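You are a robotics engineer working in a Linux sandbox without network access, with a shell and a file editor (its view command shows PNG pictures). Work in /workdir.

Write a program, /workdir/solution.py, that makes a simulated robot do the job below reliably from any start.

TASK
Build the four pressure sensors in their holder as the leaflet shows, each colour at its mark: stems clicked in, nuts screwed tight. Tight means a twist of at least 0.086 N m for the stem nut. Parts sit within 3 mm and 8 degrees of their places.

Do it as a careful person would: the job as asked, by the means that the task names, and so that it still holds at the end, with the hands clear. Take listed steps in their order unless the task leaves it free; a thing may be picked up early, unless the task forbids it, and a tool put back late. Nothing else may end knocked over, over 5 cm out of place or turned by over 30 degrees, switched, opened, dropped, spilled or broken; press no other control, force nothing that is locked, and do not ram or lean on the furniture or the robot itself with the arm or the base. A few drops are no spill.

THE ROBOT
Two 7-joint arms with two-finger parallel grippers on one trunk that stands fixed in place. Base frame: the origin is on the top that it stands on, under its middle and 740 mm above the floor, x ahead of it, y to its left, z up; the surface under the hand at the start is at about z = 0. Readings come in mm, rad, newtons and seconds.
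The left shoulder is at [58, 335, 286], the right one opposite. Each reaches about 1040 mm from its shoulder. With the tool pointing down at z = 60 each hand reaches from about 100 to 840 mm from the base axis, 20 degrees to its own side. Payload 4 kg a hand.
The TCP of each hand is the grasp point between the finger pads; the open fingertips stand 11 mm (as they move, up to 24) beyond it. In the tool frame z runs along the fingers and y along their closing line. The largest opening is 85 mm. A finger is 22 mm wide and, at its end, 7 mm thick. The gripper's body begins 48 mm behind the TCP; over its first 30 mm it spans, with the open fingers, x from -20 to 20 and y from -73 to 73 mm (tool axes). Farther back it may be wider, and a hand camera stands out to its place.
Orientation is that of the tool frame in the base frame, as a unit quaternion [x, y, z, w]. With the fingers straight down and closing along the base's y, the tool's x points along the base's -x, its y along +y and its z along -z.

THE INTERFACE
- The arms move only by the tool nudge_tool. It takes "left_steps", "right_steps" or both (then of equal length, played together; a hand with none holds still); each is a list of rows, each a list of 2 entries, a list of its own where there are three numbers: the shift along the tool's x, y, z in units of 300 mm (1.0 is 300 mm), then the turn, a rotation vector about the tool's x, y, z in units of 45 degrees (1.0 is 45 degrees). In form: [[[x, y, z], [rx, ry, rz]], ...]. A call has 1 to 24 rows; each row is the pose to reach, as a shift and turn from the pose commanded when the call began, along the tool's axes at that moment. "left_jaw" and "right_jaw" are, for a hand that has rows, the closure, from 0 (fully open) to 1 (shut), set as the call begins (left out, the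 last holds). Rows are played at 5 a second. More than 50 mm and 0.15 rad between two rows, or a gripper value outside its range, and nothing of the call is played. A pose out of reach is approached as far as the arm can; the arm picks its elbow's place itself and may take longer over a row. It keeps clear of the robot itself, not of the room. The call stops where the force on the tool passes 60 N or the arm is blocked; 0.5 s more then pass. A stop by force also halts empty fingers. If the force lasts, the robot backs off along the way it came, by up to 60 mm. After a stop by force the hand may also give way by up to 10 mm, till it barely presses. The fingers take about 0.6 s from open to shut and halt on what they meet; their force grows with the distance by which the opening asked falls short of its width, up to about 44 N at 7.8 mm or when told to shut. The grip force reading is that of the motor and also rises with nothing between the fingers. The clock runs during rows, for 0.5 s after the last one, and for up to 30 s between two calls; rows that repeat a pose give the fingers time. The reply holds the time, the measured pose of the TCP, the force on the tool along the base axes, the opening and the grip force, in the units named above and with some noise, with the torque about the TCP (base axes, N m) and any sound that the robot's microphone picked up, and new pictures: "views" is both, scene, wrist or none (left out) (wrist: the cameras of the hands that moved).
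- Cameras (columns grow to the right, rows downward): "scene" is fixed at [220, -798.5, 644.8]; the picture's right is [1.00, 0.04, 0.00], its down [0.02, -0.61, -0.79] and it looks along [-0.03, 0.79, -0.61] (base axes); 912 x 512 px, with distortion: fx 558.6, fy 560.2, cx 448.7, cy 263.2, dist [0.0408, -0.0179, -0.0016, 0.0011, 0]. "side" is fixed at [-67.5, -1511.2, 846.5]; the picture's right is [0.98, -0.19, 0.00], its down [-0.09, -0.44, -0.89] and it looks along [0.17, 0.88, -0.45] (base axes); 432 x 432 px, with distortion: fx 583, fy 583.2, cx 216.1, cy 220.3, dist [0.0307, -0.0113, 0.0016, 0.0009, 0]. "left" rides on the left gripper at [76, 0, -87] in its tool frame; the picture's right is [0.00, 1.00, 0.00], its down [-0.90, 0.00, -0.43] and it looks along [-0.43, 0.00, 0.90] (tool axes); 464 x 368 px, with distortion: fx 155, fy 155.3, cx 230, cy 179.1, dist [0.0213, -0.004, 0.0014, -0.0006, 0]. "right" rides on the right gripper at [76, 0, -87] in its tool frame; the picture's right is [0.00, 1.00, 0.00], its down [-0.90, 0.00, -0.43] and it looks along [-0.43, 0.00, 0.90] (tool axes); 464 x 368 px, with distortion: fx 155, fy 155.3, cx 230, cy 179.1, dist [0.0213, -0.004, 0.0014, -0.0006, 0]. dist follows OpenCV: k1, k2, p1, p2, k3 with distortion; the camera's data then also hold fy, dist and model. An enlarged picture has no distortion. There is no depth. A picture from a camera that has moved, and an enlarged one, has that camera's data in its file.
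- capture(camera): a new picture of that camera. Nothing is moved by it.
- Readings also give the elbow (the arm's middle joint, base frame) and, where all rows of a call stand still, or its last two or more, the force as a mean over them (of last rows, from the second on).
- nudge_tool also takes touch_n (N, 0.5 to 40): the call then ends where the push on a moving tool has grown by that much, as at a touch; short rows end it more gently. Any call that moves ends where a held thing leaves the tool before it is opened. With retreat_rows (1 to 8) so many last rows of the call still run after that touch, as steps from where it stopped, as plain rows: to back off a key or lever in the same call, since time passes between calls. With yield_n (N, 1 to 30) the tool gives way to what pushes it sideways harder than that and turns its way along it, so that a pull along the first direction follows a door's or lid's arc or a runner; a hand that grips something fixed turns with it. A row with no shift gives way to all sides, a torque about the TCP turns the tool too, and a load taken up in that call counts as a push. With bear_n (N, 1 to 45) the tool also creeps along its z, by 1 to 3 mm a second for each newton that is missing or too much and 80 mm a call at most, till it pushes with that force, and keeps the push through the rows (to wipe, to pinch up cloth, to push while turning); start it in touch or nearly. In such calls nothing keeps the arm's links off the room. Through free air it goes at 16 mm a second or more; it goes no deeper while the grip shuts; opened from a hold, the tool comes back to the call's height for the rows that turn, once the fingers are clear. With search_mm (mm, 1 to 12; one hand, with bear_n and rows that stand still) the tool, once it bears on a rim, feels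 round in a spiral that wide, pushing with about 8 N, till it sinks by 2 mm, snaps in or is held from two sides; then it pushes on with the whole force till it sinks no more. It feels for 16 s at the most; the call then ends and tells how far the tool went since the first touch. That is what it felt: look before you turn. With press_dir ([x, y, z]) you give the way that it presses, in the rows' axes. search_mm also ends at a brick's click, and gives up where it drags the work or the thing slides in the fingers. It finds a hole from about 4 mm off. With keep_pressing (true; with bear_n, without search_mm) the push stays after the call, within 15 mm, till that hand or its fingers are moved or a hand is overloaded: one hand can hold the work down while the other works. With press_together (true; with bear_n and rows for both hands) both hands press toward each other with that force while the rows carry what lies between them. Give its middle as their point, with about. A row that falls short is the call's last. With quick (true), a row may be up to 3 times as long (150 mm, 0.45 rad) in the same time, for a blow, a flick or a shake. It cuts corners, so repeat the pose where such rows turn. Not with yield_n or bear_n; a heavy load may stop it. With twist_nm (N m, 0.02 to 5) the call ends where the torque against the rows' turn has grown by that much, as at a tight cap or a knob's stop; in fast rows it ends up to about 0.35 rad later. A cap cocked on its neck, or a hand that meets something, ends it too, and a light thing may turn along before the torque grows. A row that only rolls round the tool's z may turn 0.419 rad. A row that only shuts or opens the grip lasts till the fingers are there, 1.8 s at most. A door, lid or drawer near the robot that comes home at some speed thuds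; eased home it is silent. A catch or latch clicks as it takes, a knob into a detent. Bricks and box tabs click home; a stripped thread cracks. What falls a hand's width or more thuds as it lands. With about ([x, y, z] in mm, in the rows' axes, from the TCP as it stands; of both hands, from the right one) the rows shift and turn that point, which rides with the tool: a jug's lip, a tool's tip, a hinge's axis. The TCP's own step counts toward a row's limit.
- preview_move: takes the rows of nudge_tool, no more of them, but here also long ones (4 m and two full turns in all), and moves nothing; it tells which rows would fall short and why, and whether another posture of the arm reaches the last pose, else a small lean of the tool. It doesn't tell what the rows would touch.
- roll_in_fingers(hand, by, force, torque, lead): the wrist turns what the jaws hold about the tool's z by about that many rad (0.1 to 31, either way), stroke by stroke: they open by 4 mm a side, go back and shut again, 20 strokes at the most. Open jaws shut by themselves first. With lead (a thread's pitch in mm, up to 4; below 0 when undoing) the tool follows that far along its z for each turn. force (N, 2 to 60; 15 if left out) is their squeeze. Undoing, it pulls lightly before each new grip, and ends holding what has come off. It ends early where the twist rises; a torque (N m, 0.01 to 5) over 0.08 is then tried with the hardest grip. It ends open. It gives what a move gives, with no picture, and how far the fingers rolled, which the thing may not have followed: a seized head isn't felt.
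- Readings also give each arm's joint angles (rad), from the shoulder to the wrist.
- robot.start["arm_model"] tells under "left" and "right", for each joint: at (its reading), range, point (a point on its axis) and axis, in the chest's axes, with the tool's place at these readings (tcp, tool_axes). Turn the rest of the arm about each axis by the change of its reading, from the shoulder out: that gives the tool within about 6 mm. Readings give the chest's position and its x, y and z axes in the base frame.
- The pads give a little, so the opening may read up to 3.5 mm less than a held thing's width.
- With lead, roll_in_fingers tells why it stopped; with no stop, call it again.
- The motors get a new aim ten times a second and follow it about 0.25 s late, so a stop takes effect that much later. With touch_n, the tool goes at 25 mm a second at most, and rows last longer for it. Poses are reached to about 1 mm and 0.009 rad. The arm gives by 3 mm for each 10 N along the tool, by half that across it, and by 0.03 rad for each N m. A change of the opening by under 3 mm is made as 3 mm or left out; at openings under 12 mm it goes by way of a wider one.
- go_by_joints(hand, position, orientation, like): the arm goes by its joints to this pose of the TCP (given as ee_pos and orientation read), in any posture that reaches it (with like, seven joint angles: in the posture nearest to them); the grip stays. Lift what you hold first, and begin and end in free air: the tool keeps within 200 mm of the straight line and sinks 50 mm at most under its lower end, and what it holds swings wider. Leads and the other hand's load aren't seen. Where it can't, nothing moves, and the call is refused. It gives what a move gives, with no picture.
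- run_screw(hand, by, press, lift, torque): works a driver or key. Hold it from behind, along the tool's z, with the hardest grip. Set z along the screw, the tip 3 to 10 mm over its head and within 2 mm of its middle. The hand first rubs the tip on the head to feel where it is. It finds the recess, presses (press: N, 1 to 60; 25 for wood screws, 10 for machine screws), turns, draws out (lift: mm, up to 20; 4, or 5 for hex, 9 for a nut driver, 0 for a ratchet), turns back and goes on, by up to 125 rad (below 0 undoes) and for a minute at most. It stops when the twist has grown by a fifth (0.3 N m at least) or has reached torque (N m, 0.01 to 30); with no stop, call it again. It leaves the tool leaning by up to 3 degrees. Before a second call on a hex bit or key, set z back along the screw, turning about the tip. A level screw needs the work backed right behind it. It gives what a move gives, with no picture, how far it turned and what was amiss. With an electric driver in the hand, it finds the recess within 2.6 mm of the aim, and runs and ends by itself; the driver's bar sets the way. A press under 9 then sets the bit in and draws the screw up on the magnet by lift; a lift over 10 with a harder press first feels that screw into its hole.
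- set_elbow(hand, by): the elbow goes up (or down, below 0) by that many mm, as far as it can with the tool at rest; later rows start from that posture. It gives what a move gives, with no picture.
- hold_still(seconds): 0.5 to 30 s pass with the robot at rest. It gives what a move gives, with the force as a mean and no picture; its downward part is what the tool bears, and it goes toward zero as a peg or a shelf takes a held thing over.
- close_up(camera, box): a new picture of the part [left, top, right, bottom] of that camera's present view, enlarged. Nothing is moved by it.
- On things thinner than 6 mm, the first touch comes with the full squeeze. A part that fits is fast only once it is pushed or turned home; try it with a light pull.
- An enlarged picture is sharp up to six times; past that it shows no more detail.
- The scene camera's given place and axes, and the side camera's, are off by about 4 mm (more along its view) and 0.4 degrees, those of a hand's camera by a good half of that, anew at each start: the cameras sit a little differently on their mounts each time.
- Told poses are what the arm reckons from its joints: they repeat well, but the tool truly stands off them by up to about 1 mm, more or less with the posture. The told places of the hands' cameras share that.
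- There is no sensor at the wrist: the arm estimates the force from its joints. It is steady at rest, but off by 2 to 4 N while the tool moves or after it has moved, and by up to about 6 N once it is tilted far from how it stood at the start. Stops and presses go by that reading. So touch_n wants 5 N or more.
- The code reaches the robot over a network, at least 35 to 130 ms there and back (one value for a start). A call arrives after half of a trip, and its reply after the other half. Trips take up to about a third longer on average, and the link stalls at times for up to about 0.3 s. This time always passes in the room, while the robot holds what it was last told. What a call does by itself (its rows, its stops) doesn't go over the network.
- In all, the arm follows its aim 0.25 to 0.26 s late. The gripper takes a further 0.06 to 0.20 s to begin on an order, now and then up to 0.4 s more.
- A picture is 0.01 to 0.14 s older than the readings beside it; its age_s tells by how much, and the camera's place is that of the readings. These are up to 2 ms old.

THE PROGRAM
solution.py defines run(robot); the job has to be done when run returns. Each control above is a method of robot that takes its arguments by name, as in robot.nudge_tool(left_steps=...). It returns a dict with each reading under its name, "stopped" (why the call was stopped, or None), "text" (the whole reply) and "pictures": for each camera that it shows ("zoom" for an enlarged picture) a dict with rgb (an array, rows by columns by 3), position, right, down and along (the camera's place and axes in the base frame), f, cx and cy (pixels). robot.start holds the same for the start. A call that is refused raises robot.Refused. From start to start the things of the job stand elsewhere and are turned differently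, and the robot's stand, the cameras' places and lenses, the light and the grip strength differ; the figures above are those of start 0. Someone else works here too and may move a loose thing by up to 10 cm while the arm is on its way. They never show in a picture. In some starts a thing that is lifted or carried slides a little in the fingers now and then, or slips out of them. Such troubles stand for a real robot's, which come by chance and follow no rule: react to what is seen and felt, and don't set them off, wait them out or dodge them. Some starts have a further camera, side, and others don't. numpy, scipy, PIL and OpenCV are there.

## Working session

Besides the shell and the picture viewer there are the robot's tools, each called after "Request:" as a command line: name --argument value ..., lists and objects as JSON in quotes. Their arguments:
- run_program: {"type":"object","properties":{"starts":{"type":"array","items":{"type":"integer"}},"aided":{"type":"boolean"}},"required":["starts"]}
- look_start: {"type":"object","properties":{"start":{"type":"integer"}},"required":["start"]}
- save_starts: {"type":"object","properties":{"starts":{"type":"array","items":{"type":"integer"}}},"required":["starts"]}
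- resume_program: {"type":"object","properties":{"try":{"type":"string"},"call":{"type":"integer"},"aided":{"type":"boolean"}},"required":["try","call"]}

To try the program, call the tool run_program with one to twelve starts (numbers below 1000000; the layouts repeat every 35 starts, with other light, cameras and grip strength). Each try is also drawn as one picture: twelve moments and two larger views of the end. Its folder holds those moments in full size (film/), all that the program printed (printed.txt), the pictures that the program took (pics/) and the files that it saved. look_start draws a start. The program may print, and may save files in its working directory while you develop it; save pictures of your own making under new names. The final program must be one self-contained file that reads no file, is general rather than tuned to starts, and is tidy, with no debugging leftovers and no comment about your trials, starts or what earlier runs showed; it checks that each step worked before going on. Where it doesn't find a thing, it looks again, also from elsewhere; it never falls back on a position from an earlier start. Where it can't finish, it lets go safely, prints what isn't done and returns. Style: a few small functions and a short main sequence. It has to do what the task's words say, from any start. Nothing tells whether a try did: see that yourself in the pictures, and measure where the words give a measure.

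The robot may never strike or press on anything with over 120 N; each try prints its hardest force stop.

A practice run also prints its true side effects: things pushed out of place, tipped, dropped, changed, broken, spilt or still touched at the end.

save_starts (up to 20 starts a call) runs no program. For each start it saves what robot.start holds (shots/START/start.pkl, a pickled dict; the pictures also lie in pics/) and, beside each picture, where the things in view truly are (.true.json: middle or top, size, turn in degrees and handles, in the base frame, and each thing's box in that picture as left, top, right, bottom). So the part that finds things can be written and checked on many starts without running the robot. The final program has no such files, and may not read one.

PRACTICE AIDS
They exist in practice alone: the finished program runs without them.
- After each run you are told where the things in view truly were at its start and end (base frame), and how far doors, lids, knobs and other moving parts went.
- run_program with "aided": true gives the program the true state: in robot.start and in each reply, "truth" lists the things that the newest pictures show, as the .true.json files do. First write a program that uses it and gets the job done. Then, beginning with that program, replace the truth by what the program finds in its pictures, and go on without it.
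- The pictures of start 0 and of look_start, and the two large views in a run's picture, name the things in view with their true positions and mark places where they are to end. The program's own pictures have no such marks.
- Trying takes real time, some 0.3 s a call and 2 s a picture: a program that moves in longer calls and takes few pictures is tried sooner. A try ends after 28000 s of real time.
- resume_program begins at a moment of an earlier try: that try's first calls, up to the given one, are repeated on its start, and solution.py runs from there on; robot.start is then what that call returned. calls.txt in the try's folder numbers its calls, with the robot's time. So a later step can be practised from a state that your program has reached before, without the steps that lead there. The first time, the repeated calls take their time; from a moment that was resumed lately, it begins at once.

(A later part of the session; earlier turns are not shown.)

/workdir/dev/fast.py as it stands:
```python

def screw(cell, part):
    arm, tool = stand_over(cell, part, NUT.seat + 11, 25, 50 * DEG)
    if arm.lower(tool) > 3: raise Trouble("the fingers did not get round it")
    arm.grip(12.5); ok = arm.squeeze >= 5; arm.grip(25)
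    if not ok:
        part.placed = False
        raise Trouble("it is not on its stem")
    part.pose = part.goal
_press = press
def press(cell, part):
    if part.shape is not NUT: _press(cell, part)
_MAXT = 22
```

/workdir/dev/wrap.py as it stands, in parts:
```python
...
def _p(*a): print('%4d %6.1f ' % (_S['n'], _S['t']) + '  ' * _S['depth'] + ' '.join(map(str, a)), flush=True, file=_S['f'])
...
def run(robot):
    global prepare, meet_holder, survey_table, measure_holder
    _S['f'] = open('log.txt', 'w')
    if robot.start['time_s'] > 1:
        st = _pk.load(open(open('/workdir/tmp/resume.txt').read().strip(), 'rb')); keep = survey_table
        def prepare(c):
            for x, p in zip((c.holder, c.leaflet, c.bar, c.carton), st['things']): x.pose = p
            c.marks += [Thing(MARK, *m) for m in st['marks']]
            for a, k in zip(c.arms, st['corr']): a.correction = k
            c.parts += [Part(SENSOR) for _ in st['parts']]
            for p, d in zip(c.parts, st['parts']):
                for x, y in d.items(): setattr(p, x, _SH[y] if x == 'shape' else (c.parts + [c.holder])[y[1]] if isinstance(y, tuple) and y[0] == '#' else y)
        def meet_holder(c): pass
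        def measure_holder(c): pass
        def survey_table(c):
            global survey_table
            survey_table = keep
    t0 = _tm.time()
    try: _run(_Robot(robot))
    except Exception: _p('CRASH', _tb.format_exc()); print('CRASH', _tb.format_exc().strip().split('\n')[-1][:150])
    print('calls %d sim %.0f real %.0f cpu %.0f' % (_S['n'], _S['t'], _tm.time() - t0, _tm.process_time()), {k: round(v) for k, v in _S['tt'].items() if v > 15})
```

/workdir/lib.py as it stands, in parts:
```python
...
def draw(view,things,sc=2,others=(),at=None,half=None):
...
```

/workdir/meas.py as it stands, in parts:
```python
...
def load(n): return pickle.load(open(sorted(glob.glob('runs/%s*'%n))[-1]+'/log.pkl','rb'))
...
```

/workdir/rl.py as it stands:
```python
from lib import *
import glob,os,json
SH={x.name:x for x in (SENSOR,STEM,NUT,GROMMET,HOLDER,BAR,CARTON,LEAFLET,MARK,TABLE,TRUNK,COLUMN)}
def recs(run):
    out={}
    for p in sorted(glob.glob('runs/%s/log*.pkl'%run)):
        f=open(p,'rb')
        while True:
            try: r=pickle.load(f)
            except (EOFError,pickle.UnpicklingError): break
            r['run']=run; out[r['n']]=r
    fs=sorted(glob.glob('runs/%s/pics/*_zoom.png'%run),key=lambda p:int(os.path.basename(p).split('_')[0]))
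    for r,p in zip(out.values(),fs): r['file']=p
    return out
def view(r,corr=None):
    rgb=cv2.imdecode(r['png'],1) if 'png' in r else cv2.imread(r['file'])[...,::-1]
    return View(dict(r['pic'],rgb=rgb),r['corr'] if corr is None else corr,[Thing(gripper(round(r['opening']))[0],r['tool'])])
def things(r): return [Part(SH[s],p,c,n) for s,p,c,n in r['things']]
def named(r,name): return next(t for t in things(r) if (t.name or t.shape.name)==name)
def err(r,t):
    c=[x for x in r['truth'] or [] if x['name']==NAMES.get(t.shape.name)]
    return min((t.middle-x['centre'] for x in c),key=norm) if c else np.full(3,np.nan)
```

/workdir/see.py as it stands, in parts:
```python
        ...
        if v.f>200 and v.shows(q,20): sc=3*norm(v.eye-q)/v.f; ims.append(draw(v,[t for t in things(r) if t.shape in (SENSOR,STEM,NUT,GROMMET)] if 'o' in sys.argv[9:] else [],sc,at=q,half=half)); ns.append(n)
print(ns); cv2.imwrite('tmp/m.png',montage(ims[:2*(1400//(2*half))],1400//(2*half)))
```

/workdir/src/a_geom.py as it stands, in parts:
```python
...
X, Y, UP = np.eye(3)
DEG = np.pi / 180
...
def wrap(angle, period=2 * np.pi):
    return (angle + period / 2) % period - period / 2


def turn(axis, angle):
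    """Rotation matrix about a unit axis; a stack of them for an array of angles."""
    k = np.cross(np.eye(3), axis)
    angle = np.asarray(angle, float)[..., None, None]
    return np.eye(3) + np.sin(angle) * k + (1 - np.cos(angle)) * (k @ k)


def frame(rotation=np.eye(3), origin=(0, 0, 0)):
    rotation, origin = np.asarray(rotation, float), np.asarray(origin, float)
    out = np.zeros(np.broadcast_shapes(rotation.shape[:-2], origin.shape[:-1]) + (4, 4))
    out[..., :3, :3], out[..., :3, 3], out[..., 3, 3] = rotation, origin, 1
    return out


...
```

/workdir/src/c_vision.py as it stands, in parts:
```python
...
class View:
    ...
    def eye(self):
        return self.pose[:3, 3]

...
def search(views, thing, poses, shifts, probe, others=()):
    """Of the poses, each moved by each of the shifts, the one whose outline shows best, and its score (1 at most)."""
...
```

Request:
run_program --starts '[1,11,12,16]' --aided true

```text
start 1: the program crashed; ended at 0 s after 2 calls; force stops 0; side effects: none; picture: runs/026_start1/film.png
truly, at the start (base frame, mm): wheel sensor middle [363.0, 218.0, 9.0], turned 131.0 degrees; rubber grommet middle [228.0, -122.0, 5.0], turned 26.0 degrees; wheel sensor middle [268.0, 245.0, 9.0], turned 28.0 degrees; rubber grommet middle [512.0, 46.0, 5.0], turned -162.0 degrees; wheel sensor middle [450.0, 118.0, 9.0], turned 22.0 degrees; rubber grommet middle [138.0, 33.0, 5.0], turned 92.0 degrees; wheel sensor middle [439.0, 252.0, 9.0], turned 10.0 degrees; rubber grommet middle [457.0, -305.0, 5.0], turned 141.0 degrees; sensor stem middle [406.0, -354.0, 6.0], turned 171.0 degrees; stem nut middle [149.0, -185.0, 11.0], turned 101.0 degrees; sensor stem middle [345.0, -417.0, 6.0], turned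 -92.0 degrees; stem nut middle [272.0, -309.0, 11.0], turned -137.0 degrees; sensor stem middle [468.0, -233.0, 6.0], turned -30.0 degrees; stem nut middle [366.0, -479.0, 11.0], turned 168.0 degrees; sensor stem middle [454.0, -264.0, 6.0], turned 177.0 degrees; stem nut middle [200.0, -171.0, 11.0], turned 19.0 degrees
truly, at the end (base frame, mm): wheel sensor middle [363.0, 218.0, 9.0], turned 131.0 degrees; rubber grommet middle [228.0, -122.0, 5.0], turned 26.0 degrees; wheel sensor middle [268.0, 245.0, 9.0], turned 28.0 degrees; rubber grommet middle [512.0, 46.0, 5.0], turned -162.0 degrees; wheel sensor middle [450.0, 118.0, 9.0], turned 22.0 degrees; rubber grommet middle [138.0, 33.0, 5.0], turned 92.0 degrees; wheel sensor middle [439.0, 252.0, 9.0], turned 10.0 degrees; rubber grommet middle [457.0, -305.0, 5.0], turned 141.0 degrees; sensor stem middle [406.0, -354.0, 6.0], turned 171.0 degrees; stem nut middle [149.0, -185.0, 11.0], turned 101.0 degrees; sensor stem middle [345.0, -417.0, 6.0], turned -92.0 degrees; stem nut middle [272.0, -309.0, 11.0], turned -137.0 degrees; sensor stem middle [468.0, -233.0, 6.0], turned -30.0 degrees; stem nut middle [366.0, -479.0, 11.0], turned 168.0 degrees; sensor stem middle [454.0, -264.0, 6.0], turned 177.0 degrees; stem nut middle [200.0, -171.0, 11.0], turned 19.0 degrees
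Traceback (most recent call last):
  File "solution.py", line 1516, in run
    try: _run(_Robot(robot))
         ~~~~^^^^^^^^^^^^^^^
  File "solution.py", line 1413, in run
    prepare(cell)
    ~~~~~~~^^^^^^
  File "solution.py", line 1477, in f
    if not quiet: _p('>', name, _r(th))
                  ~~^^^^^^^^^^^^^^^^^^^
  File "solution.py", line 1432, in _p
    def _p(*a): print('%4d %6.1f ' % (_S['n'], _S['t']) + '  ' * _S['depth'] + ' '.join(map(str, a)), flush=True, file=_S['f'])
                ~~~~~^^^^^^^^^^^^^^^^^^^^^^^^^^^^^^^^^^^^^^^^^^^^^^^^^^^^^^^^^^^^^^^^^^^^^^^^^^^^^^^^^^^^^^^^^^^^^^^^^^^^^^^^^^
TypeError: print() got an unexpected keyword argument 'flush'

During handling of the above exception, another exception occurred:

Traceback (most recent call last):
  File "solution.py", line 1517, in run
    except Exception: _p('CRASH', _tb.format_exc()); print('CRASH', _tb.format_exc().strip().split('\n')[-1][:150])
                      ~~^^^^^^^^^^^^^^^^^^^^^^^^^^^
  File "solution.py", line 1432, in _p
    def _p(*a): print('%4d %6.1f ' % (_S['n'], _S['t']) + '  ' * _S['depth'] + ' '.join(map(str, a)), flush=True, file=_S['f'])
                ~~~~~^^^^^^^^^^^^^^^^^^^^^^^^^^^^^^^^^^^^^^^^^^^^^^^^^^^^^^^^^^^^^^^^^^^^^^^^^^^^^^^^^^^^^^^^^^^^^^^^^^^^^^^^^^
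TypeError: print() got an unexpected keyword argument 'flush'

start 11: the program crashed; ended at 0 s after 2 calls; force stops 0; side effects: none; picture: runs/026_start11/film.png
truly, at the start (base frame, mm): wheel sensor middle [274.0, 138.0, 9.0], turned 125.0 degrees; rubber grommet middle [309.0, -26.0, 5.0], turned 36.0 degrees; wheel sensor middle [365.0, 145.0, 9.0], turned 50.0 degrees; rubber grommet middle [281.0, -97.0, 5.0], turned 73.0 degrees; wheel sensor middle [461.0, 44.0, 9.0], turned 122.0 degrees; rubber grommet middle [148.0, -349.0, 5.0], turned 23.0 degrees; wheel sensor middle [370.0, 296.0, 9.0], turned -101.0 degrees; rubber grommet middle [176.0, 114.0, 5.0], turned -127.0 degrees; sensor stem middle [441.0, -397.0, 6.0], turned 176.0 degrees; stem nut middle [294.0, -317.0, 11.0], turned 103.0 degrees; sensor stem middle [330.0, -447.0, 6.0], turned 1.0 degrees; stem nut middle [305.0, -364.0, 11.0], turned 55.0 degrees; sensor stem middle [428.0, -303.0, 34.0], turned -108.0 degrees; stem nut middle [229.0, -488.0, 11.0], turned 103.0 degrees; sensor stem middle [456.0, -361.0, 6.0], turned 23.0 degrees; stem nut middle [200.0, -155.0, 11.0], turned -99.0 degrees
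truly, at the end (base frame, mm): wheel sensor middle [274.0, 138.0, 9.0], turned 125.0 degrees; rubber grommet middle [309.0, -26.0, 5.0], turned 36.0 degrees; wheel sensor middle [365.0, 145.0, 9.0], turned 50.0 degrees; rubber grommet middle [281.0, -97.0, 5.0], turned 73.0 degrees; wheel sensor middle [461.0, 44.0, 9.0], turned 122.0 degrees; rubber grommet middle [148.0, -349.0, 5.0], turned 23.0 degrees; wheel sensor middle [370.0, 296.0, 9.0], turned -101.0 degrees; rubber grommet middle [176.0, 114.0, 5.0], turned -127.0 degrees; sensor stem middle [441.0, -397.0, 6.0], turned 176.0 degrees; stem nut middle [294.0, -317.0, 11.0], turned 103.0 degrees; sensor stem middle [330.0, -447.0, 6.0], turned 1.0 degrees; stem nut middle [305.0, -364.0, 11.0], turned 55.0 degrees; sensor stem middle [428.0, -303.0, 34.0], turned -108.0 degrees; stem nut middle [229.0, -488.0, 11.0], turned 103.0 degrees; sensor stem middle [456.0, -361.0, 6.0], turned 23.0 degrees; stem nut middle [200.0, -155.0, 11.0], turned -99.0 degrees
Traceback (most recent call last):
  File "solution.py", line 1516, in run
    try: _run(_Robot(robot))
         ~~~~^^^^^^^^^^^^^^^
  File "solution.py", line 1413, in run
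    prepare(cell)
    ~~~~~~~^^^^^^
  File "solution.py", line 1477, in f
    if not quiet: _p('>', name, _r(th))
                  ~~^^^^^^^^^^^^^^^^^^^
  File "solution.py", line 1432, in _p
    def _p(*a): print('%4d %6.1f ' % (_S['n'], _S['t']) + '  ' * _S['depth'] + ' '.join(map(str, a)), flush=True, file=_S['f'])
                ~~~~~^^^^^^^^^^^^^^^^^^^^^^^^^^^^^^^^^^^^^^^^^^^^^^^^^^^^^^^^^^^^^^^^^^^^^^^^^^^^^^^^^^^^^^^^^^^^^^^^^^^^^^^^^^
TypeError: print() got an unexpected keyword argument 'flush'

During handling of the above exception, another exception occurred:

Traceback (most recent call last):
  File "solution.py", line 1517, in run
    except Exception: _p('CRASH', _tb.format_exc()); print('CRASH', _tb.format_exc().strip().split('\n')[-1][:150])
                      ~~^^^^^^^^^^^^^^^^^^^^^^^^^^^
  File "solution.py", line 1432, in _p
    def _p(*a): print('%4d %6.1f ' % (_S['n'], _S['t']) + '  ' * _S['depth'] + ' '.join(map(str, a)), flush=True, file=_S['f'])
                ~~~~~^^^^^^^^^^^^^^^^^^^^^^^^^^^^^^^^^^^^^^^^^^^^^^^^^^^^^^^^^^^^^^^^^^^^^^^^^^^^^^^^^^^^^^^^^^^^^^^^^^^^^^^^^^
TypeError: print() got an unexpected keyword argument 'flush'

start 12: the program crashed; ended at 0 s after 2 calls; force stops 0; side effects: none; picture: runs/026_start12/film.png
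truly, at the start (base frame, mm): wheel sensor middle [316.0, 201.0, 9.0], turned -29.0 degrees; rubber grommet middle [187.0, -11.0, 5.0], turned 48.0 degrees; wheel sensor middle [209.0, 271.0, 9.0], turned -130.0 degrees; rubber grommet middle [419.0, 211.0, 5.0], turned -20.0 degrees; wheel sensor middle [456.0, 114.0, 9.0], turned 44.0 degrees; rubber grommet middle [284.0, -349.0, 5.0], turned -171.0 degrees; wheel sensor middle [386.0, 310.0, 9.0], turned -75.0 degrees; rubber grommet middle [247.0, -213.0, 5.0], turned 67.0 degrees; sensor stem middle [413.0, -326.0, 34.0], turned -87.0 degrees; stem nut middle [163.0, -201.0, 11.0], turned 11.0 degrees; sensor stem middle [362.0, -458.0, 6.0], turned -46.0 degrees; stem nut middle [175.0, -307.0, 11.0], turned -138.0 degrees; sensor stem middle [450.0, -243.0, 6.0], turned -53.0 degrees; stem nut middle [299.0, -303.0, 11.0], turned -110.0 degrees; sensor stem middle [411.0, -276.0, 34.0], turned -87.0 degrees; stem nut middle [304.0, -136.0, 11.0], turned 2.0 degrees
truly, at the end (base frame, mm): wheel sensor middle [316.0, 201.0, 9.0], turned -29.0 degrees; rubber grommet middle [187.0, -11.0, 5.0], turned 48.0 degrees; wheel sensor middle [209.0, 271.0, 9.0], turned -130.0 degrees; rubber grommet middle [419.0, 211.0, 5.0], turned -20.0 degrees; wheel sensor middle [456.0, 114.0, 9.0], turned 44.0 degrees; rubber grommet middle [284.0, -349.0, 5.0], turned -171.0 degrees; wheel sensor middle [386.0, 310.0, 9.0], turned -75.0 degrees; rubber grommet middle [247.0, -213.0, 5.0], turned 67.0 degrees; sensor stem middle [413.0, -326.0, 34.0], turned -87.0 degrees; stem nut middle [163.0, -201.0, 11.0], turned 11.0 degrees; sensor stem middle [362.0, -458.0, 6.0], turned -46.0 degrees; stem nut middle [175.0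, -307.0, 11.0], turned -138.0 degrees; sensor stem middle [450.0, -243.0, 6.0], turned -53.0 degrees; stem nut middle [299.0, -303.0, 11.0], turned -110.0 degrees; sensor stem middle [411.0, -276.0, 34.0], turned -87.0 degrees; stem nut middle [304.0, -136.0, 11.0], turned 2.0 degrees
Traceback (most recent call last):
  File "solution.py", line 1516, in run
    try: _run(_Robot(robot))
         ~~~~^^^^^^^^^^^^^^^
  File "solution.py", line 1413, in run
    prepare(cell)
    ~~~~~~~^^^^^^
  File "solution.py", line 1477, in f
    if not quiet: _p('>', name, _r(th))
                  ~~^^^^^^^^^^^^^^^^^^^
  File "solution.py", line 1432, in _p
    def _p(*a): print('%4d %6.1f ' % (_S['n'], _S['t']) + '  ' * _S['depth'] + ' '.join(map(str, a)), flush=True, file=_S['f'])
                ~~~~~^^^^^^^^^^^^^^^^^^^^^^^^^^^^^^^^^^^^^^^^^^^^^^^^^^^^^^^^^^^^^^^^^^^^^^^^^^^^^^^^^^^^^^^^^^^^^^^^^^^^^^^^^^
TypeError: print() got an unexpected keyword argument 'flush'

During handling of the above exception, another exception occurred:

Traceback (most recent call last):
  File "solution.py", line 1517, in run
    except Exception: _p('CRASH', _tb.format_exc()); print('CRASH', _tb.format_exc().strip().split('\n')[-1][:150])
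                      ~~^^^^^^^^^^^^^^^^^^^^^^^^^^^
  File "solution.py", line 1432, in _p
    def _p(*a): print('%4d %6.1f ' % (_S['n'], _S['t']) + '  ' * _S['depth'] + ' '.join(map(str, a)), flush=True, file=_S['f'])
                ~~~~~^^^^^^^^^^^^^^^^^^^^^^^^^^^^^^^^^^^^^^^^^^^^^^^^^^^^^^^^^^^^^^^^^^^^^^^^^^^^^^^^^^^^^^^^^^^^^^^^^^^^^^^^^^
TypeError: print() got an unexpected keyword argument 'flush'

start 16: the program crashed; ended at 0 s after 2 calls; force stops 0; side effects: none; picture: runs/026_start16/film.png
truly, at the start (base frame, mm): wheel sensor middle [297.0, 116.0, 9.0], turned 176.0 degrees; rubber grommet middle [221.0, 155.0, 5.0], turned 75.0 degrees; wheel sensor middle [129.0, 195.0, 9.0], turned 21.0 degrees; rubber grommet middle [427.0, 235.0, 5.0], turned -146.0 degrees; wheel sensor middle [339.0, 184.0, 9.0], turned -91.0 degrees; rubber grommet middle [444.0, -166.0, 5.0], turned -159.0 degrees; wheel sensor middle [319.0, 282.0, 9.0], turned -2.0 degrees; rubber grommet middle [304.0, 2.0, 5.0], turned -132.0 degrees; sensor stem middle [405.0, -391.0, 6.0], turned -35.0 degrees; stem nut middle [150.0, -191.0, 11.0], turned -175.0 degrees; sensor stem middle [332.0, -510.0, 6.0], turned -87.0 degrees; stem nut middle [192.0, -272.0, 11.0], turned 18.0 degrees; sensor stem middle [427.0, -283.0, 6.0], turned -74.0 degrees; stem nut middle [185.0, -405.0, 11.0], turned -174.0 degrees; sensor stem middle [418.0, -331.0, 6.0], turned -94.0 degrees; stem nut middle [254.0, -186.0, 11.0], turned -87.0 degrees
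truly, at the end (base frame, mm): wheel sensor middle [297.0, 116.0, 9.0], turned 176.0 degrees; rubber grommet middle [221.0, 155.0, 5.0], turned 75.0 degrees; wheel sensor middle [129.0, 195.0, 9.0], turned 21.0 degrees; rubber grommet middle [427.0, 235.0, 5.0], turned -146.0 degrees; wheel sensor middle [339.0, 184.0, 9.0], turned -91.0 degrees; rubber grommet middle [444.0, -166.0, 5.0], turned -159.0 degrees; wheel sensor middle [319.0, 282.0, 9.0], turned -2.0 degrees; rubber grommet middle [304.0, 2.0, 5.0], turned -132.0 degrees; sensor stem middle [405.0, -391.0, 6.0], turned -35.0 degrees; stem nut middle [150.0, -191.0, 11.0], turned -175.0 degrees; sensor stem middle [332.0, -510.0, 6.0], turned -87.0 degrees; stem nut middle [192.0, -272.0, 11.0], turned 18.0 degrees; sensor stem middle [427.0, -283.0, 6.0], turned -74.0 degrees; stem nut middle [185.0, -405.0, 11.0], turned -174.0 degrees; sensor stem middle [418.0, -331.0, 6.0], turned -94.0 degrees; stem nut middle [254.0, -186.0, 11.0], turned -87.0 degrees
Traceback (most recent call last):
  File "solution.py", line 1516, in run
    try: _run(_Robot(robot))
         ~~~~^^^^^^^^^^^^^^^
  File "solution.py", line 1413, in run
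    prepare(cell)
    ~~~~~~~^^^^^^
  File "solution.py", line 1477, in f
    if not quiet: _p('>', name, _r(th))
                  ~~^^^^^^^^^^^^^^^^^^^
  File "solution.py", line 1432, in _p
    def _p(*a): print('%4d %6.1f ' % (_S['n'], _S['t']) + '  ' * _S['depth'] + ' '.join(map(str, a)), flush=True, file=_S['f'])
                ~~~~~^^^^^^^^^^^^^^^^^^^^^^^^^^^^^^^^^^^^^^^^^^^^^^^^^^^^^^^^^^^^^^^^^^^^^^^^^^^^^^^^^^^^^^^^^^^^^^^^^^^^^^^^^^
TypeError: print() got an unexpected keyword argument 'flush'

During handling of the above exception, another exception occurred:

Traceback (most recent call last):
  File "solution.py", line 1517, in run
    except Exception: _p('CRASH', _tb.format_exc()); print('CRASH', _tb.format_exc().strip().split('\n')[-1][:150])
                      ~~^^^^^^^^^^^^^^^^^^^^^^^^^^^
  File "solution.py", line 1432, in _p
    def _p(*a): print('%4d %6.1f ' % (_S['n'], _S['t']) + '  ' * _S['depth'] + ' '.join(map(str, a)), flush=True, file=_S['f'])
                ~~~~~^^^^^^^^^^^^^^^^^^^^^^^^^^^^^^^^^^^^^^^^^^^^^^^^^^^^^^^^^^^^^^^^^^^^^^^^^^^^^^^^^^^^^^^^^^^^^^^^^^^^^^^^^^
TypeError: print() got an unexpected keyword argument 'flush'
```

```bash
cd /workdir && python3 - <<'E'
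s=open('dev/wrap.py').read()
s=s.replace("def _p(*a): print(","import builtins as _bi\ndef _p(*a): _bi.print(").replace("; print('CRASH'","; _bi.print('CRASH'").replace("    print('calls %d","    _bi.print('calls %d")
open('dev/wrap.py','w').write(s)
E
cat > dev/quiet.py <<'E'

def print(*a):
    _p('PRINT', *a)
    if a[0].startswith(('not done', 'stopped')): _bi.print(*a)
E
sed -i '/^def print/d' dev/gromdata.py
cat > smoke.py <<'E'
import pickle,os,solution
os.makedirs('tmp/smoke',exist_ok=True); st=pickle.load(open('shots/0/start.pkl','rb')); os.chdir('tmp/smoke')
class R:
    class Refused(Exception): pass
    start=st
    def capture(s,camera): return st
    def __getattr__(s,n):
        def f(**k): raise s.Refused('smoke')
        return f
solution.run(R())
E
sed -i 's/python3 -c "import solution"/python3 smoke.py | tr "\\n" " "/' mk; ./mk dev/fast.py dev/quiet.py dev/gromdata.py
```

```text
stopped: smoke not done: everything calls 11 sim 0 real 0 cpu 1 {} 1594 solution.py
```

Request:
run_program --starts '[1,11,12,16]' --aided true

```text
start 1: the program ran to its end; ended at 1509 s after 943 calls; force stops 0; side effects: none; picture: runs/027_start1/film.png
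truly, at the start (base frame, mm): wheel sensor middle [363.0, 218.0, 9.0], turned 131.0 degrees; rubber grommet middle [228.0, -122.0, 5.0], turned 26.0 degrees; wheel sensor middle [268.0, 245.0, 9.0], turned 28.0 degrees; rubber grommet middle [512.0, 46.0, 5.0], turned -162.0 degrees; wheel sensor middle [450.0, 118.0, 9.0], turned 22.0 degrees; rubber grommet middle [138.0, 33.0, 5.0], turned 92.0 degrees; wheel sensor middle [439.0, 252.0, 9.0], turned 10.0 degrees; rubber grommet middle [457.0, -305.0, 5.0], turned 141.0 degrees; sensor stem middle [406.0, -354.0, 6.0], turned 171.0 degrees; stem nut middle [149.0, -185.0, 11.0], turned 101.0 degrees; sensor stem middle [345.0, -417.0, 6.0], turned -92.0 degrees; stem nut middle [272.0, -309.0, 11.0], turned -137.0 degrees; sensor stem middle [468.0, -233.0, 6.0], turned -30.0 degrees; stem nut middle [366.0, -479.0, 11.0], turned 168.0 degrees; sensor stem middle [454.0, -264.0, 6.0], turned 177.0 degrees; stem nut middle [200.0, -171.0, 11.0], turned 19.0 degrees
truly, at the end (base frame, mm): 
not done: red sensor's grommet, yellow sensor's grommet, green sensor's grommet, blue sensor's grommet, red sensor's nut, yellow sensor's nut, green sensor's nut, blue sensor's nut
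calls 943 sim 1509 real 954 cpu 103 {'reach_for': 67, 'pick': 68, 'build_in': 19}

start 11: the program ran to its end; ended at 1334 s after 912 calls; force stops 0; side effects: none; picture: runs/027_start11/film.png
truly, at the start (base frame, mm): wheel sensor middle [274.0, 138.0, 9.0], turned 125.0 degrees; rubber grommet middle [309.0, -26.0, 5.0], turned 36.0 degrees; wheel sensor middle [365.0, 145.0, 9.0], turned 50.0 degrees; rubber grommet middle [281.0, -97.0, 5.0], turned 73.0 degrees; wheel sensor middle [461.0, 44.0, 9.0], turned 122.0 degrees; rubber grommet middle [148.0, -349.0, 5.0], turned 23.0 degrees; wheel sensor middle [370.0, 296.0, 9.0], turned -101.0 degrees; rubber grommet middle [176.0, 114.0, 5.0], turned -127.0 degrees; sensor stem middle [441.0, -397.0, 6.0], turned 176.0 degrees; stem nut middle [294.0, -317.0, 11.0], turned 103.0 degrees; sensor stem middle [330.0, -447.0, 6.0], turned 1.0 degrees; stem nut middle [305.0, -364.0, 11.0], turned 55.0 degrees; sensor stem middle [428.0, -303.0, 34.0], turned -108.0 degrees; stem nut middle [229.0, -488.0, 11.0], turned 103.0 degrees; sensor stem middle [456.0, -361.0, 6.0], turned 23.0 degrees; stem nut middle [200.0, -155.0, 11.0], turned -99.0 degrees
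truly, at the end (base frame, mm): 
not done: red sensor's grommet, yellow sensor's grommet, green sensor's grommet, blue sensor's grommet, red sensor's nut, yellow sensor's nut, green sensor's nut, blue sensor's nut
calls 912 sim 1334 real 838 cpu 86 {'reach_for': 51, 'pick': 52}

start 12: the program ran to its end; ended at 1087 s after 756 calls; force stops 0; side effects: none; picture: runs/027_start12/film.png
truly, at the start (base frame, mm): wheel sensor middle [316.0, 201.0, 9.0], turned -29.0 degrees; rubber grommet middle [187.0, -11.0, 5.0], turned 48.0 degrees; wheel sensor middle [209.0, 271.0, 9.0], turned -130.0 degrees; rubber grommet middle [419.0, 211.0, 5.0], turned -20.0 degrees; wheel sensor middle [456.0, 114.0, 9.0], turned 44.0 degrees; rubber grommet middle [284.0, -349.0, 5.0], turned -171.0 degrees; wheel sensor middle [386.0, 310.0, 9.0], turned -75.0 degrees; rubber grommet middle [247.0, -213.0, 5.0], turned 67.0 degrees; sensor stem middle [413.0, -326.0, 34.0], turned -87.0 degrees; stem nut middle [163.0, -201.0, 11.0], turned 11.0 degrees; sensor stem middle [362.0, -458.0, 6.0], turned -46.0 degrees; stem nut middle [175.0, -307.0, 11.0], turned -138.0 degrees; sensor stem middle [450.0, -243.0, 6.0], turned -53.0 degrees; stem nut middle [299.0, -303.0, 11.0], turned -110.0 degrees; sensor stem middle [411.0, -276.0, 34.0], turned -87.0 degrees; stem nut middle [304.0, -136.0, 11.0], turned 2.0 degrees
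truly, at the end (base frame, mm): 
not done: red sensor's grommet, yellow sensor's grommet, green sensor's grommet, blue sensor's grommet, red sensor's nut, yellow sensor's nut, green sensor's nut, blue sensor's nut
calls 756 sim 1087 real 648 cpu 53 {}

start 16: the program ran to its end; ended at 1156 s after 796 calls; force stops 0; side effects: none; picture: runs/027_start16/film.png
truly, at the start (base frame, mm): wheel sensor middle [297.0, 116.0, 9.0], turned 176.0 degrees; rubber grommet middle [221.0, 155.0, 5.0], turned 75.0 degrees; wheel sensor middle [129.0, 195.0, 9.0], turned 21.0 degrees; rubber grommet middle [427.0, 235.0, 5.0], turned -146.0 degrees; wheel sensor middle [339.0, 184.0, 9.0], turned -91.0 degrees; rubber grommet middle [444.0, -166.0, 5.0], turned -159.0 degrees; wheel sensor middle [319.0, 282.0, 9.0], turned -2.0 degrees; rubber grommet middle [304.0, 2.0, 5.0], turned -132.0 degrees; sensor stem middle [405.0, -391.0, 6.0], turned -35.0 degrees; stem nut middle [150.0, -191.0, 11.0], turned -175.0 degrees; sensor stem middle [332.0, -510.0, 6.0], turned -87.0 degrees; stem nut middle [192.0, -272.0, 11.0], turned 18.0 degrees; sensor stem middle [427.0, -283.0, 6.0], turned -74.0 degrees; stem nut middle [185.0, -405.0, 11.0], turned -174.0 degrees; sensor stem middle [418.0, -331.0, 6.0], turned -94.0 degrees; stem nut middle [254.0, -186.0, 11.0], turned -87.0 degrees
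truly, at the end (base frame, mm): 
not done: red sensor's grommet, yellow sensor's grommet, green sensor's grommet, blue sensor's grommet, red sensor's nut, yellow sensor's nut, green sensor's nut, blue sensor's nut
calls 796 sim 1156 real 684 cpu 45 {'reach_for': 17, 'pick': 17, 'build_in': 19}
```

```bash
cd /workdir && ls runs/027_start1 | grep -v state | tr '\n' ' '; for s in 1 11 12 16; do echo "== $s"; python3 - <<E
import re
ev={}
cur=None
for l in open('runs/027_start$s/log.txt'):
    m=re.search(r'TRY (\w+) \S+ \S+ (\[.*?\]) axis (\[.*\])',l)
    if m: cur=m[1]; ev.setdefault(cur,[])
    elif 'GOT seated' in l: ev[cur].append('ok' if 'True' in l else 'spare')
    elif 'FAILED' in l: ev[cur].append('FAIL%s:'%l.split()[0]+l.split('FAILED')[1].strip()[:22])
    elif 'LANDED' in l:
        m=re.search(r'LANDED (\[.*?\]) tilt (\d+) local \[(.*)\]',l); ev[cur].append('(%s t%s)'%(','.join('%.0f'%float(x) for x in m[3].split()),m[2]))
for k,v in ev.items(): print(k,*v)
E
done
```

```text
calls.txt film film.png log.pkl log.txt pics printed.txt solution.py == 1
red ok (-141,90,5 t180) (-141,90,5 t180) ok (-6,-204,9 t90) (-6,-204,9 t90) ok (-76,10,20 t0) (-76,10,20 t0) ok (-336,-109,9 t90) (-336,-109,9 t90) ok (-43,-158,9 t90) (-43,-158,9 t90) FAIL838:the fingers did not ge (-43,-158,9 t90) (-43,-158,9 t90) ok (-43,-158,9 t90) (-43,-158,9 t90) FAIL898:the fingers did not ge (-43,-158,9 t90) (-43,-158,9 t90) FAIL923:the fingers did not ge (-43,-158,9 t90) (-43,-158,9 t90)
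yellow ok (4,-21,20 t0) (4,-21,20 t0) ok (-17,-11,24 t90) (-17,-11,24 t90) FAIL665:no hand can get at it FAIL748:no hand can get at it
green ok (12,4,20 t180) (12,4,20 t180) ok (-170,-112,9 t90) (-170,-112,9 t90) ok (49,-46,17 t90) (49,-46,17 t90) FAIL759:the fingers did not ge (50,-46,17 t90) (50,-46,17 t90) FAIL830:no hand can get at it
blue ok (82,134,5 t0) (82,134,5 t0) ok (67,-186,5 t0) (67,-186,5 t0) ok (79,2,20 t0) (79,2,20 t0) ok (36,-50,17 t90) (36,-50,17 t90) FAIL830:no hand can get at it FAIL850:no hand can get at it
== 11
red ok (-8,148,9 t90) (-8,148,9 t90) ok (-362,-132,9 t90) (-362,-132,9 t90) ok (-89,-84,9 t90) (-89,-84,9 t90) FAIL602:no hand can get at it FAIL638:the fingers did not ge (-89,-85,9 t90) (-89,-85,9 t90)
yellow ok (203,140,9 t90) (203,140,9 t90) FAIL512:no hand can get at it FAIL579:no hand can get at it
green ok (37,97,9 t90) (37,97,9 t90) ok (36,26,30 t0) (36,26,30 t0) ok (-32,15,30 t0) (-32,15,30 t0) FAIL610:the fingers did not ge (-32,15,30 t0) (-32,15,30 t0) ok (-25,-97,9 t90) (-25,-97,9 t90) ok (76,-98,5 t0) (76,-98,5 t0) ok (163,-90,5 t0) (163,-90,5 t0) ok (-72,-229,9 t90) (-72,-229,9 t90) ok (81,0,24 t90) (81,0,24 t90) spare (-261,-1,5 t180) (-261,-1,5 t180) ok (-261,-1,5 t180) (-261,-1,5 t180) FAIL876:the fingers did not ge (-261,-1,5 t180) (-261,-1,5 t180) FAIL897:the fingers did not ge (-261,-1,5 t180) (-261,-1,5 t180)
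blue ok (104,138,9 t90) (104,138,9 t90) FAIL545:no hand can get at it FAIL602:no hand can get at it
== 12
red ok (-99,21,30 t0) (-99,21,30 t0) ok (-99,21,30 t0) (-99,21,30 t0) FAIL594:the fingers did not ge (-99,21,30 t0) (-99,21,30 t0) FAIL683:the fingers did not ge (-99,21,30 t0) (-99,21,30 t0)
yellow ok (-66,-59,13 t0) (-66,-59,13 t0) ok (-66,-59,13 t0) (-66,-59,13 t0) FAIL616:the fingers did not ge (-66,-59,13 t0) (-66,-59,13 t0) FAIL707:the fingers did not ge (-66,-59,13 t0) (-66,-59,13 t0)
green ok (5,20,20 t180) (5,20,20 t180) ok (5,20,20 t180) (5,20,20 t180) FAIL636:the fingers did not ge (5,20,20 t180) (5,20,20 t180) FAIL735:the fingers did not ge (5,20,20 t180) (5,20,20 t180)
blue ok (318,-95,5 t0) (318,-95,5 t0) FAIL571:the fingers did not ge (318,-95,5 t0) (318,-95,5 t0) FAIL661:the fingers did not ge (318,-95,5 t0) (318,-95,5 t0)
== 16
red ok (-81,138,5 t180) (-81,138,5 t180) ok (-81,138,5 t180) (-81,138,5 t180) FAIL624:the fingers did not ge (-81,138,5 t180) (-81,138,5 t180) FAIL732:the fingers did not ge (-81,138,5 t180) (-81,138,5 t180)
yellow ok (-44,-148,9 t90) (-44,-148,9 t90) ok (-44,-148,9 t90) (-44,-148,9 t90) FAIL650:the fingers did not ge (-44,-148,9 t90) (-44,-148,9 t90) FAIL752:the fingers did not ge (-44,-148,9 t90) (-44,-148,9 t90)
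green ok (-38,-100,5 t0) (-38,-100,5 t0) ok (-38,-100,5 t0) (-38,-100,5 t0) FAIL673:the fingers did not ge (-38,-100,5 t0) (-38,-100,5 t0) FAIL776:the fingers did not ge (-38,-100,5 t0) (-38,-100,5 t0)
blue ok (-236,-158,5 t0) (-236,-158,5 t0) FAIL604:the fingers did not ge (-236,-158,5 t0) (-236,-158,5 t0) FAIL704:the fingers did not ge (-236,-158,5 t0) (-236,-158,5 t0)
```

```bash
cd /workdir && cat > tmp/a.py <<'E'
from rl import *
for s in 1,11,12,16:
    R=recs('027_start%d'%s)
    print(s,' '.join('%d:%s'%(n,'N' if r['truth'] is None else len(r['truth'])) for n,r in R.items() if r['fn'] and r['fn'][-1].startswith('data') and r['pic']['f']<200))
E
python3 - < tmp/a.py; ls -la runs/027_start12/ | head -20; ls runs/027_start12/pics | tail -4
```

```text
1 447:16 475:16 502:16 527:16 550:16 574:16 600:16 628:16 660:16 693:16 717:16 740:16 769:16 793:16 825:16 845:16 879:0 909:0 935:0
11 396:16 419:16 449:16 473:16 506:16 538:16 574:16 597:16 624:16 650:16 680:16 715:16 747:16 778:16 812:16 839:16 863:0 883:0 904:0
12 398:16 423:16 451:16 478:0 505:0 532:0 555:0 580:0 603:0 623:0 643:0 668:0 693:0 720:0 746:0
16 431:16 457:16 487:16 511:0 534:0 564:0 590:0 611:0 635:0 660:0 686:0 712:0 739:0 763:0 787:0
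total 9952
drwxr-xr-x   4 agent agent    4096 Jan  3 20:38 .
drwxr-xr-x 103 agent agent    4096 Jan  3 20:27 ..
-rw-r--r--   1 agent agent   17032 Jan  1  1970 calls.txt
drwxr-xr-x   2 agent agent    4096 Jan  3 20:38 film
-rw-r--r--   1 agent agent 1303985 Jan  1  1970 film.png
-rw-r--r--   1 agent agent 8580045 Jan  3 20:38 log.pkl
-rw-r--r--   1 agent agent   71051 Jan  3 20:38 log.txt
drwxr-xr-x   2 agent agent   20480 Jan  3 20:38 pics
-rw-r--r--   1 agent agent     219 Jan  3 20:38 printed.txt
-rw-r--r--   1 agent agent   81789 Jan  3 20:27 solution.py
-rw-r--r--   1 agent agent    8102 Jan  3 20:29 state_114.pkl
-rw-r--r--   1 agent agent    8105 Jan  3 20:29 state_142.pkl
-rw-r--r--   1 agent agent    8108 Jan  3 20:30 state_168.pkl
-rw-r--r--   1 agent agent    8111 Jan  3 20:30 state_189.pkl
-rw-r--r--   1 agent agent    8111 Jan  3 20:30 state_231.pkl
-rw-r--r--   1 agent agent    8114 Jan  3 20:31 state_262.pkl
-rw-r--r--   1 agent agent    8117 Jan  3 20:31 state_293.pkl
-rw-r--r--   1 agent agent    8120 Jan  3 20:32 state_312.pkl
-rw-r--r--   1 agent agent    8120 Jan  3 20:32 state_345.pkl
804_zoom.json
804_zoom.png
806_zoom.json
806_zoom.png
```

```bash
cd /workdir && cat > gd.py <<'E'
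from rl import *
def tpose(t):
    R = turn(UP, t['yaw'] * DEG) @ turn(X, 90 * DEG) if 60 < t['tilt'] < 120 else np.eye(3)
    return frame(R, np.add(t['centre'], [-0.3, 0, -0.4])) @ frame(origin=-4.5 * UP)
def cases(runs):
    "(tag, tile records, close records, part with true pose, others)"
    for run in runs:
        R=recs(run); L=list(R.values())
        for i,r in enumerate(L[:-2]):
            if r['fn'] and r['fn'][-1].startswith('data') and r['pic']['f']<200 and L[i+1]['fn'][-1].startswith('inspect') and L[i+2]['fn'][-1].startswith('inspect') and L[i+2]['truth']:
                T=things(L[i+2]); p=named(L[i+2],r['fn'][-1][5:]); O=[t for t in T if t.name!=p.name]
                t=min((t for t in L[i+2]['truth'] if t['name']=='rubber grommet'),key=lambda t:norm((p.middle-t['centre'])[:2]))
                p.guess=p.middle; p.pose=tpose(t); p.attempts=1; p.lifted=True; p.tilt=t['tilt']
                yield '%s:%d'%(run[9:],r['n']),L[i-4:i],L[i+1:i+3],p,O
RUNS=sorted(os.path.basename(p) for p in glob.glob('runs/027_*'))
E
cat > tmp/a.py <<'E'
from gd import *
ims=[]
for tag,tiles,close,p,O in cases(RUNS):
    v=view(close[0]); im=draw(v,[],1,at=p.middle,half=75); cv2.putText(im,tag,(2,12),0,.45,(0,255,255)); ims.append(im)
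print(len(ims)); ims+= [ims[0]*0]*(-len(ims)%8)
cv2.imwrite('tmp/m.png',np.vstack([np.hstack(ims[i:i+8]) for i in range(0,len(ims),8)]))
E
python3 - < tmp/a.py
```

```text
38
```

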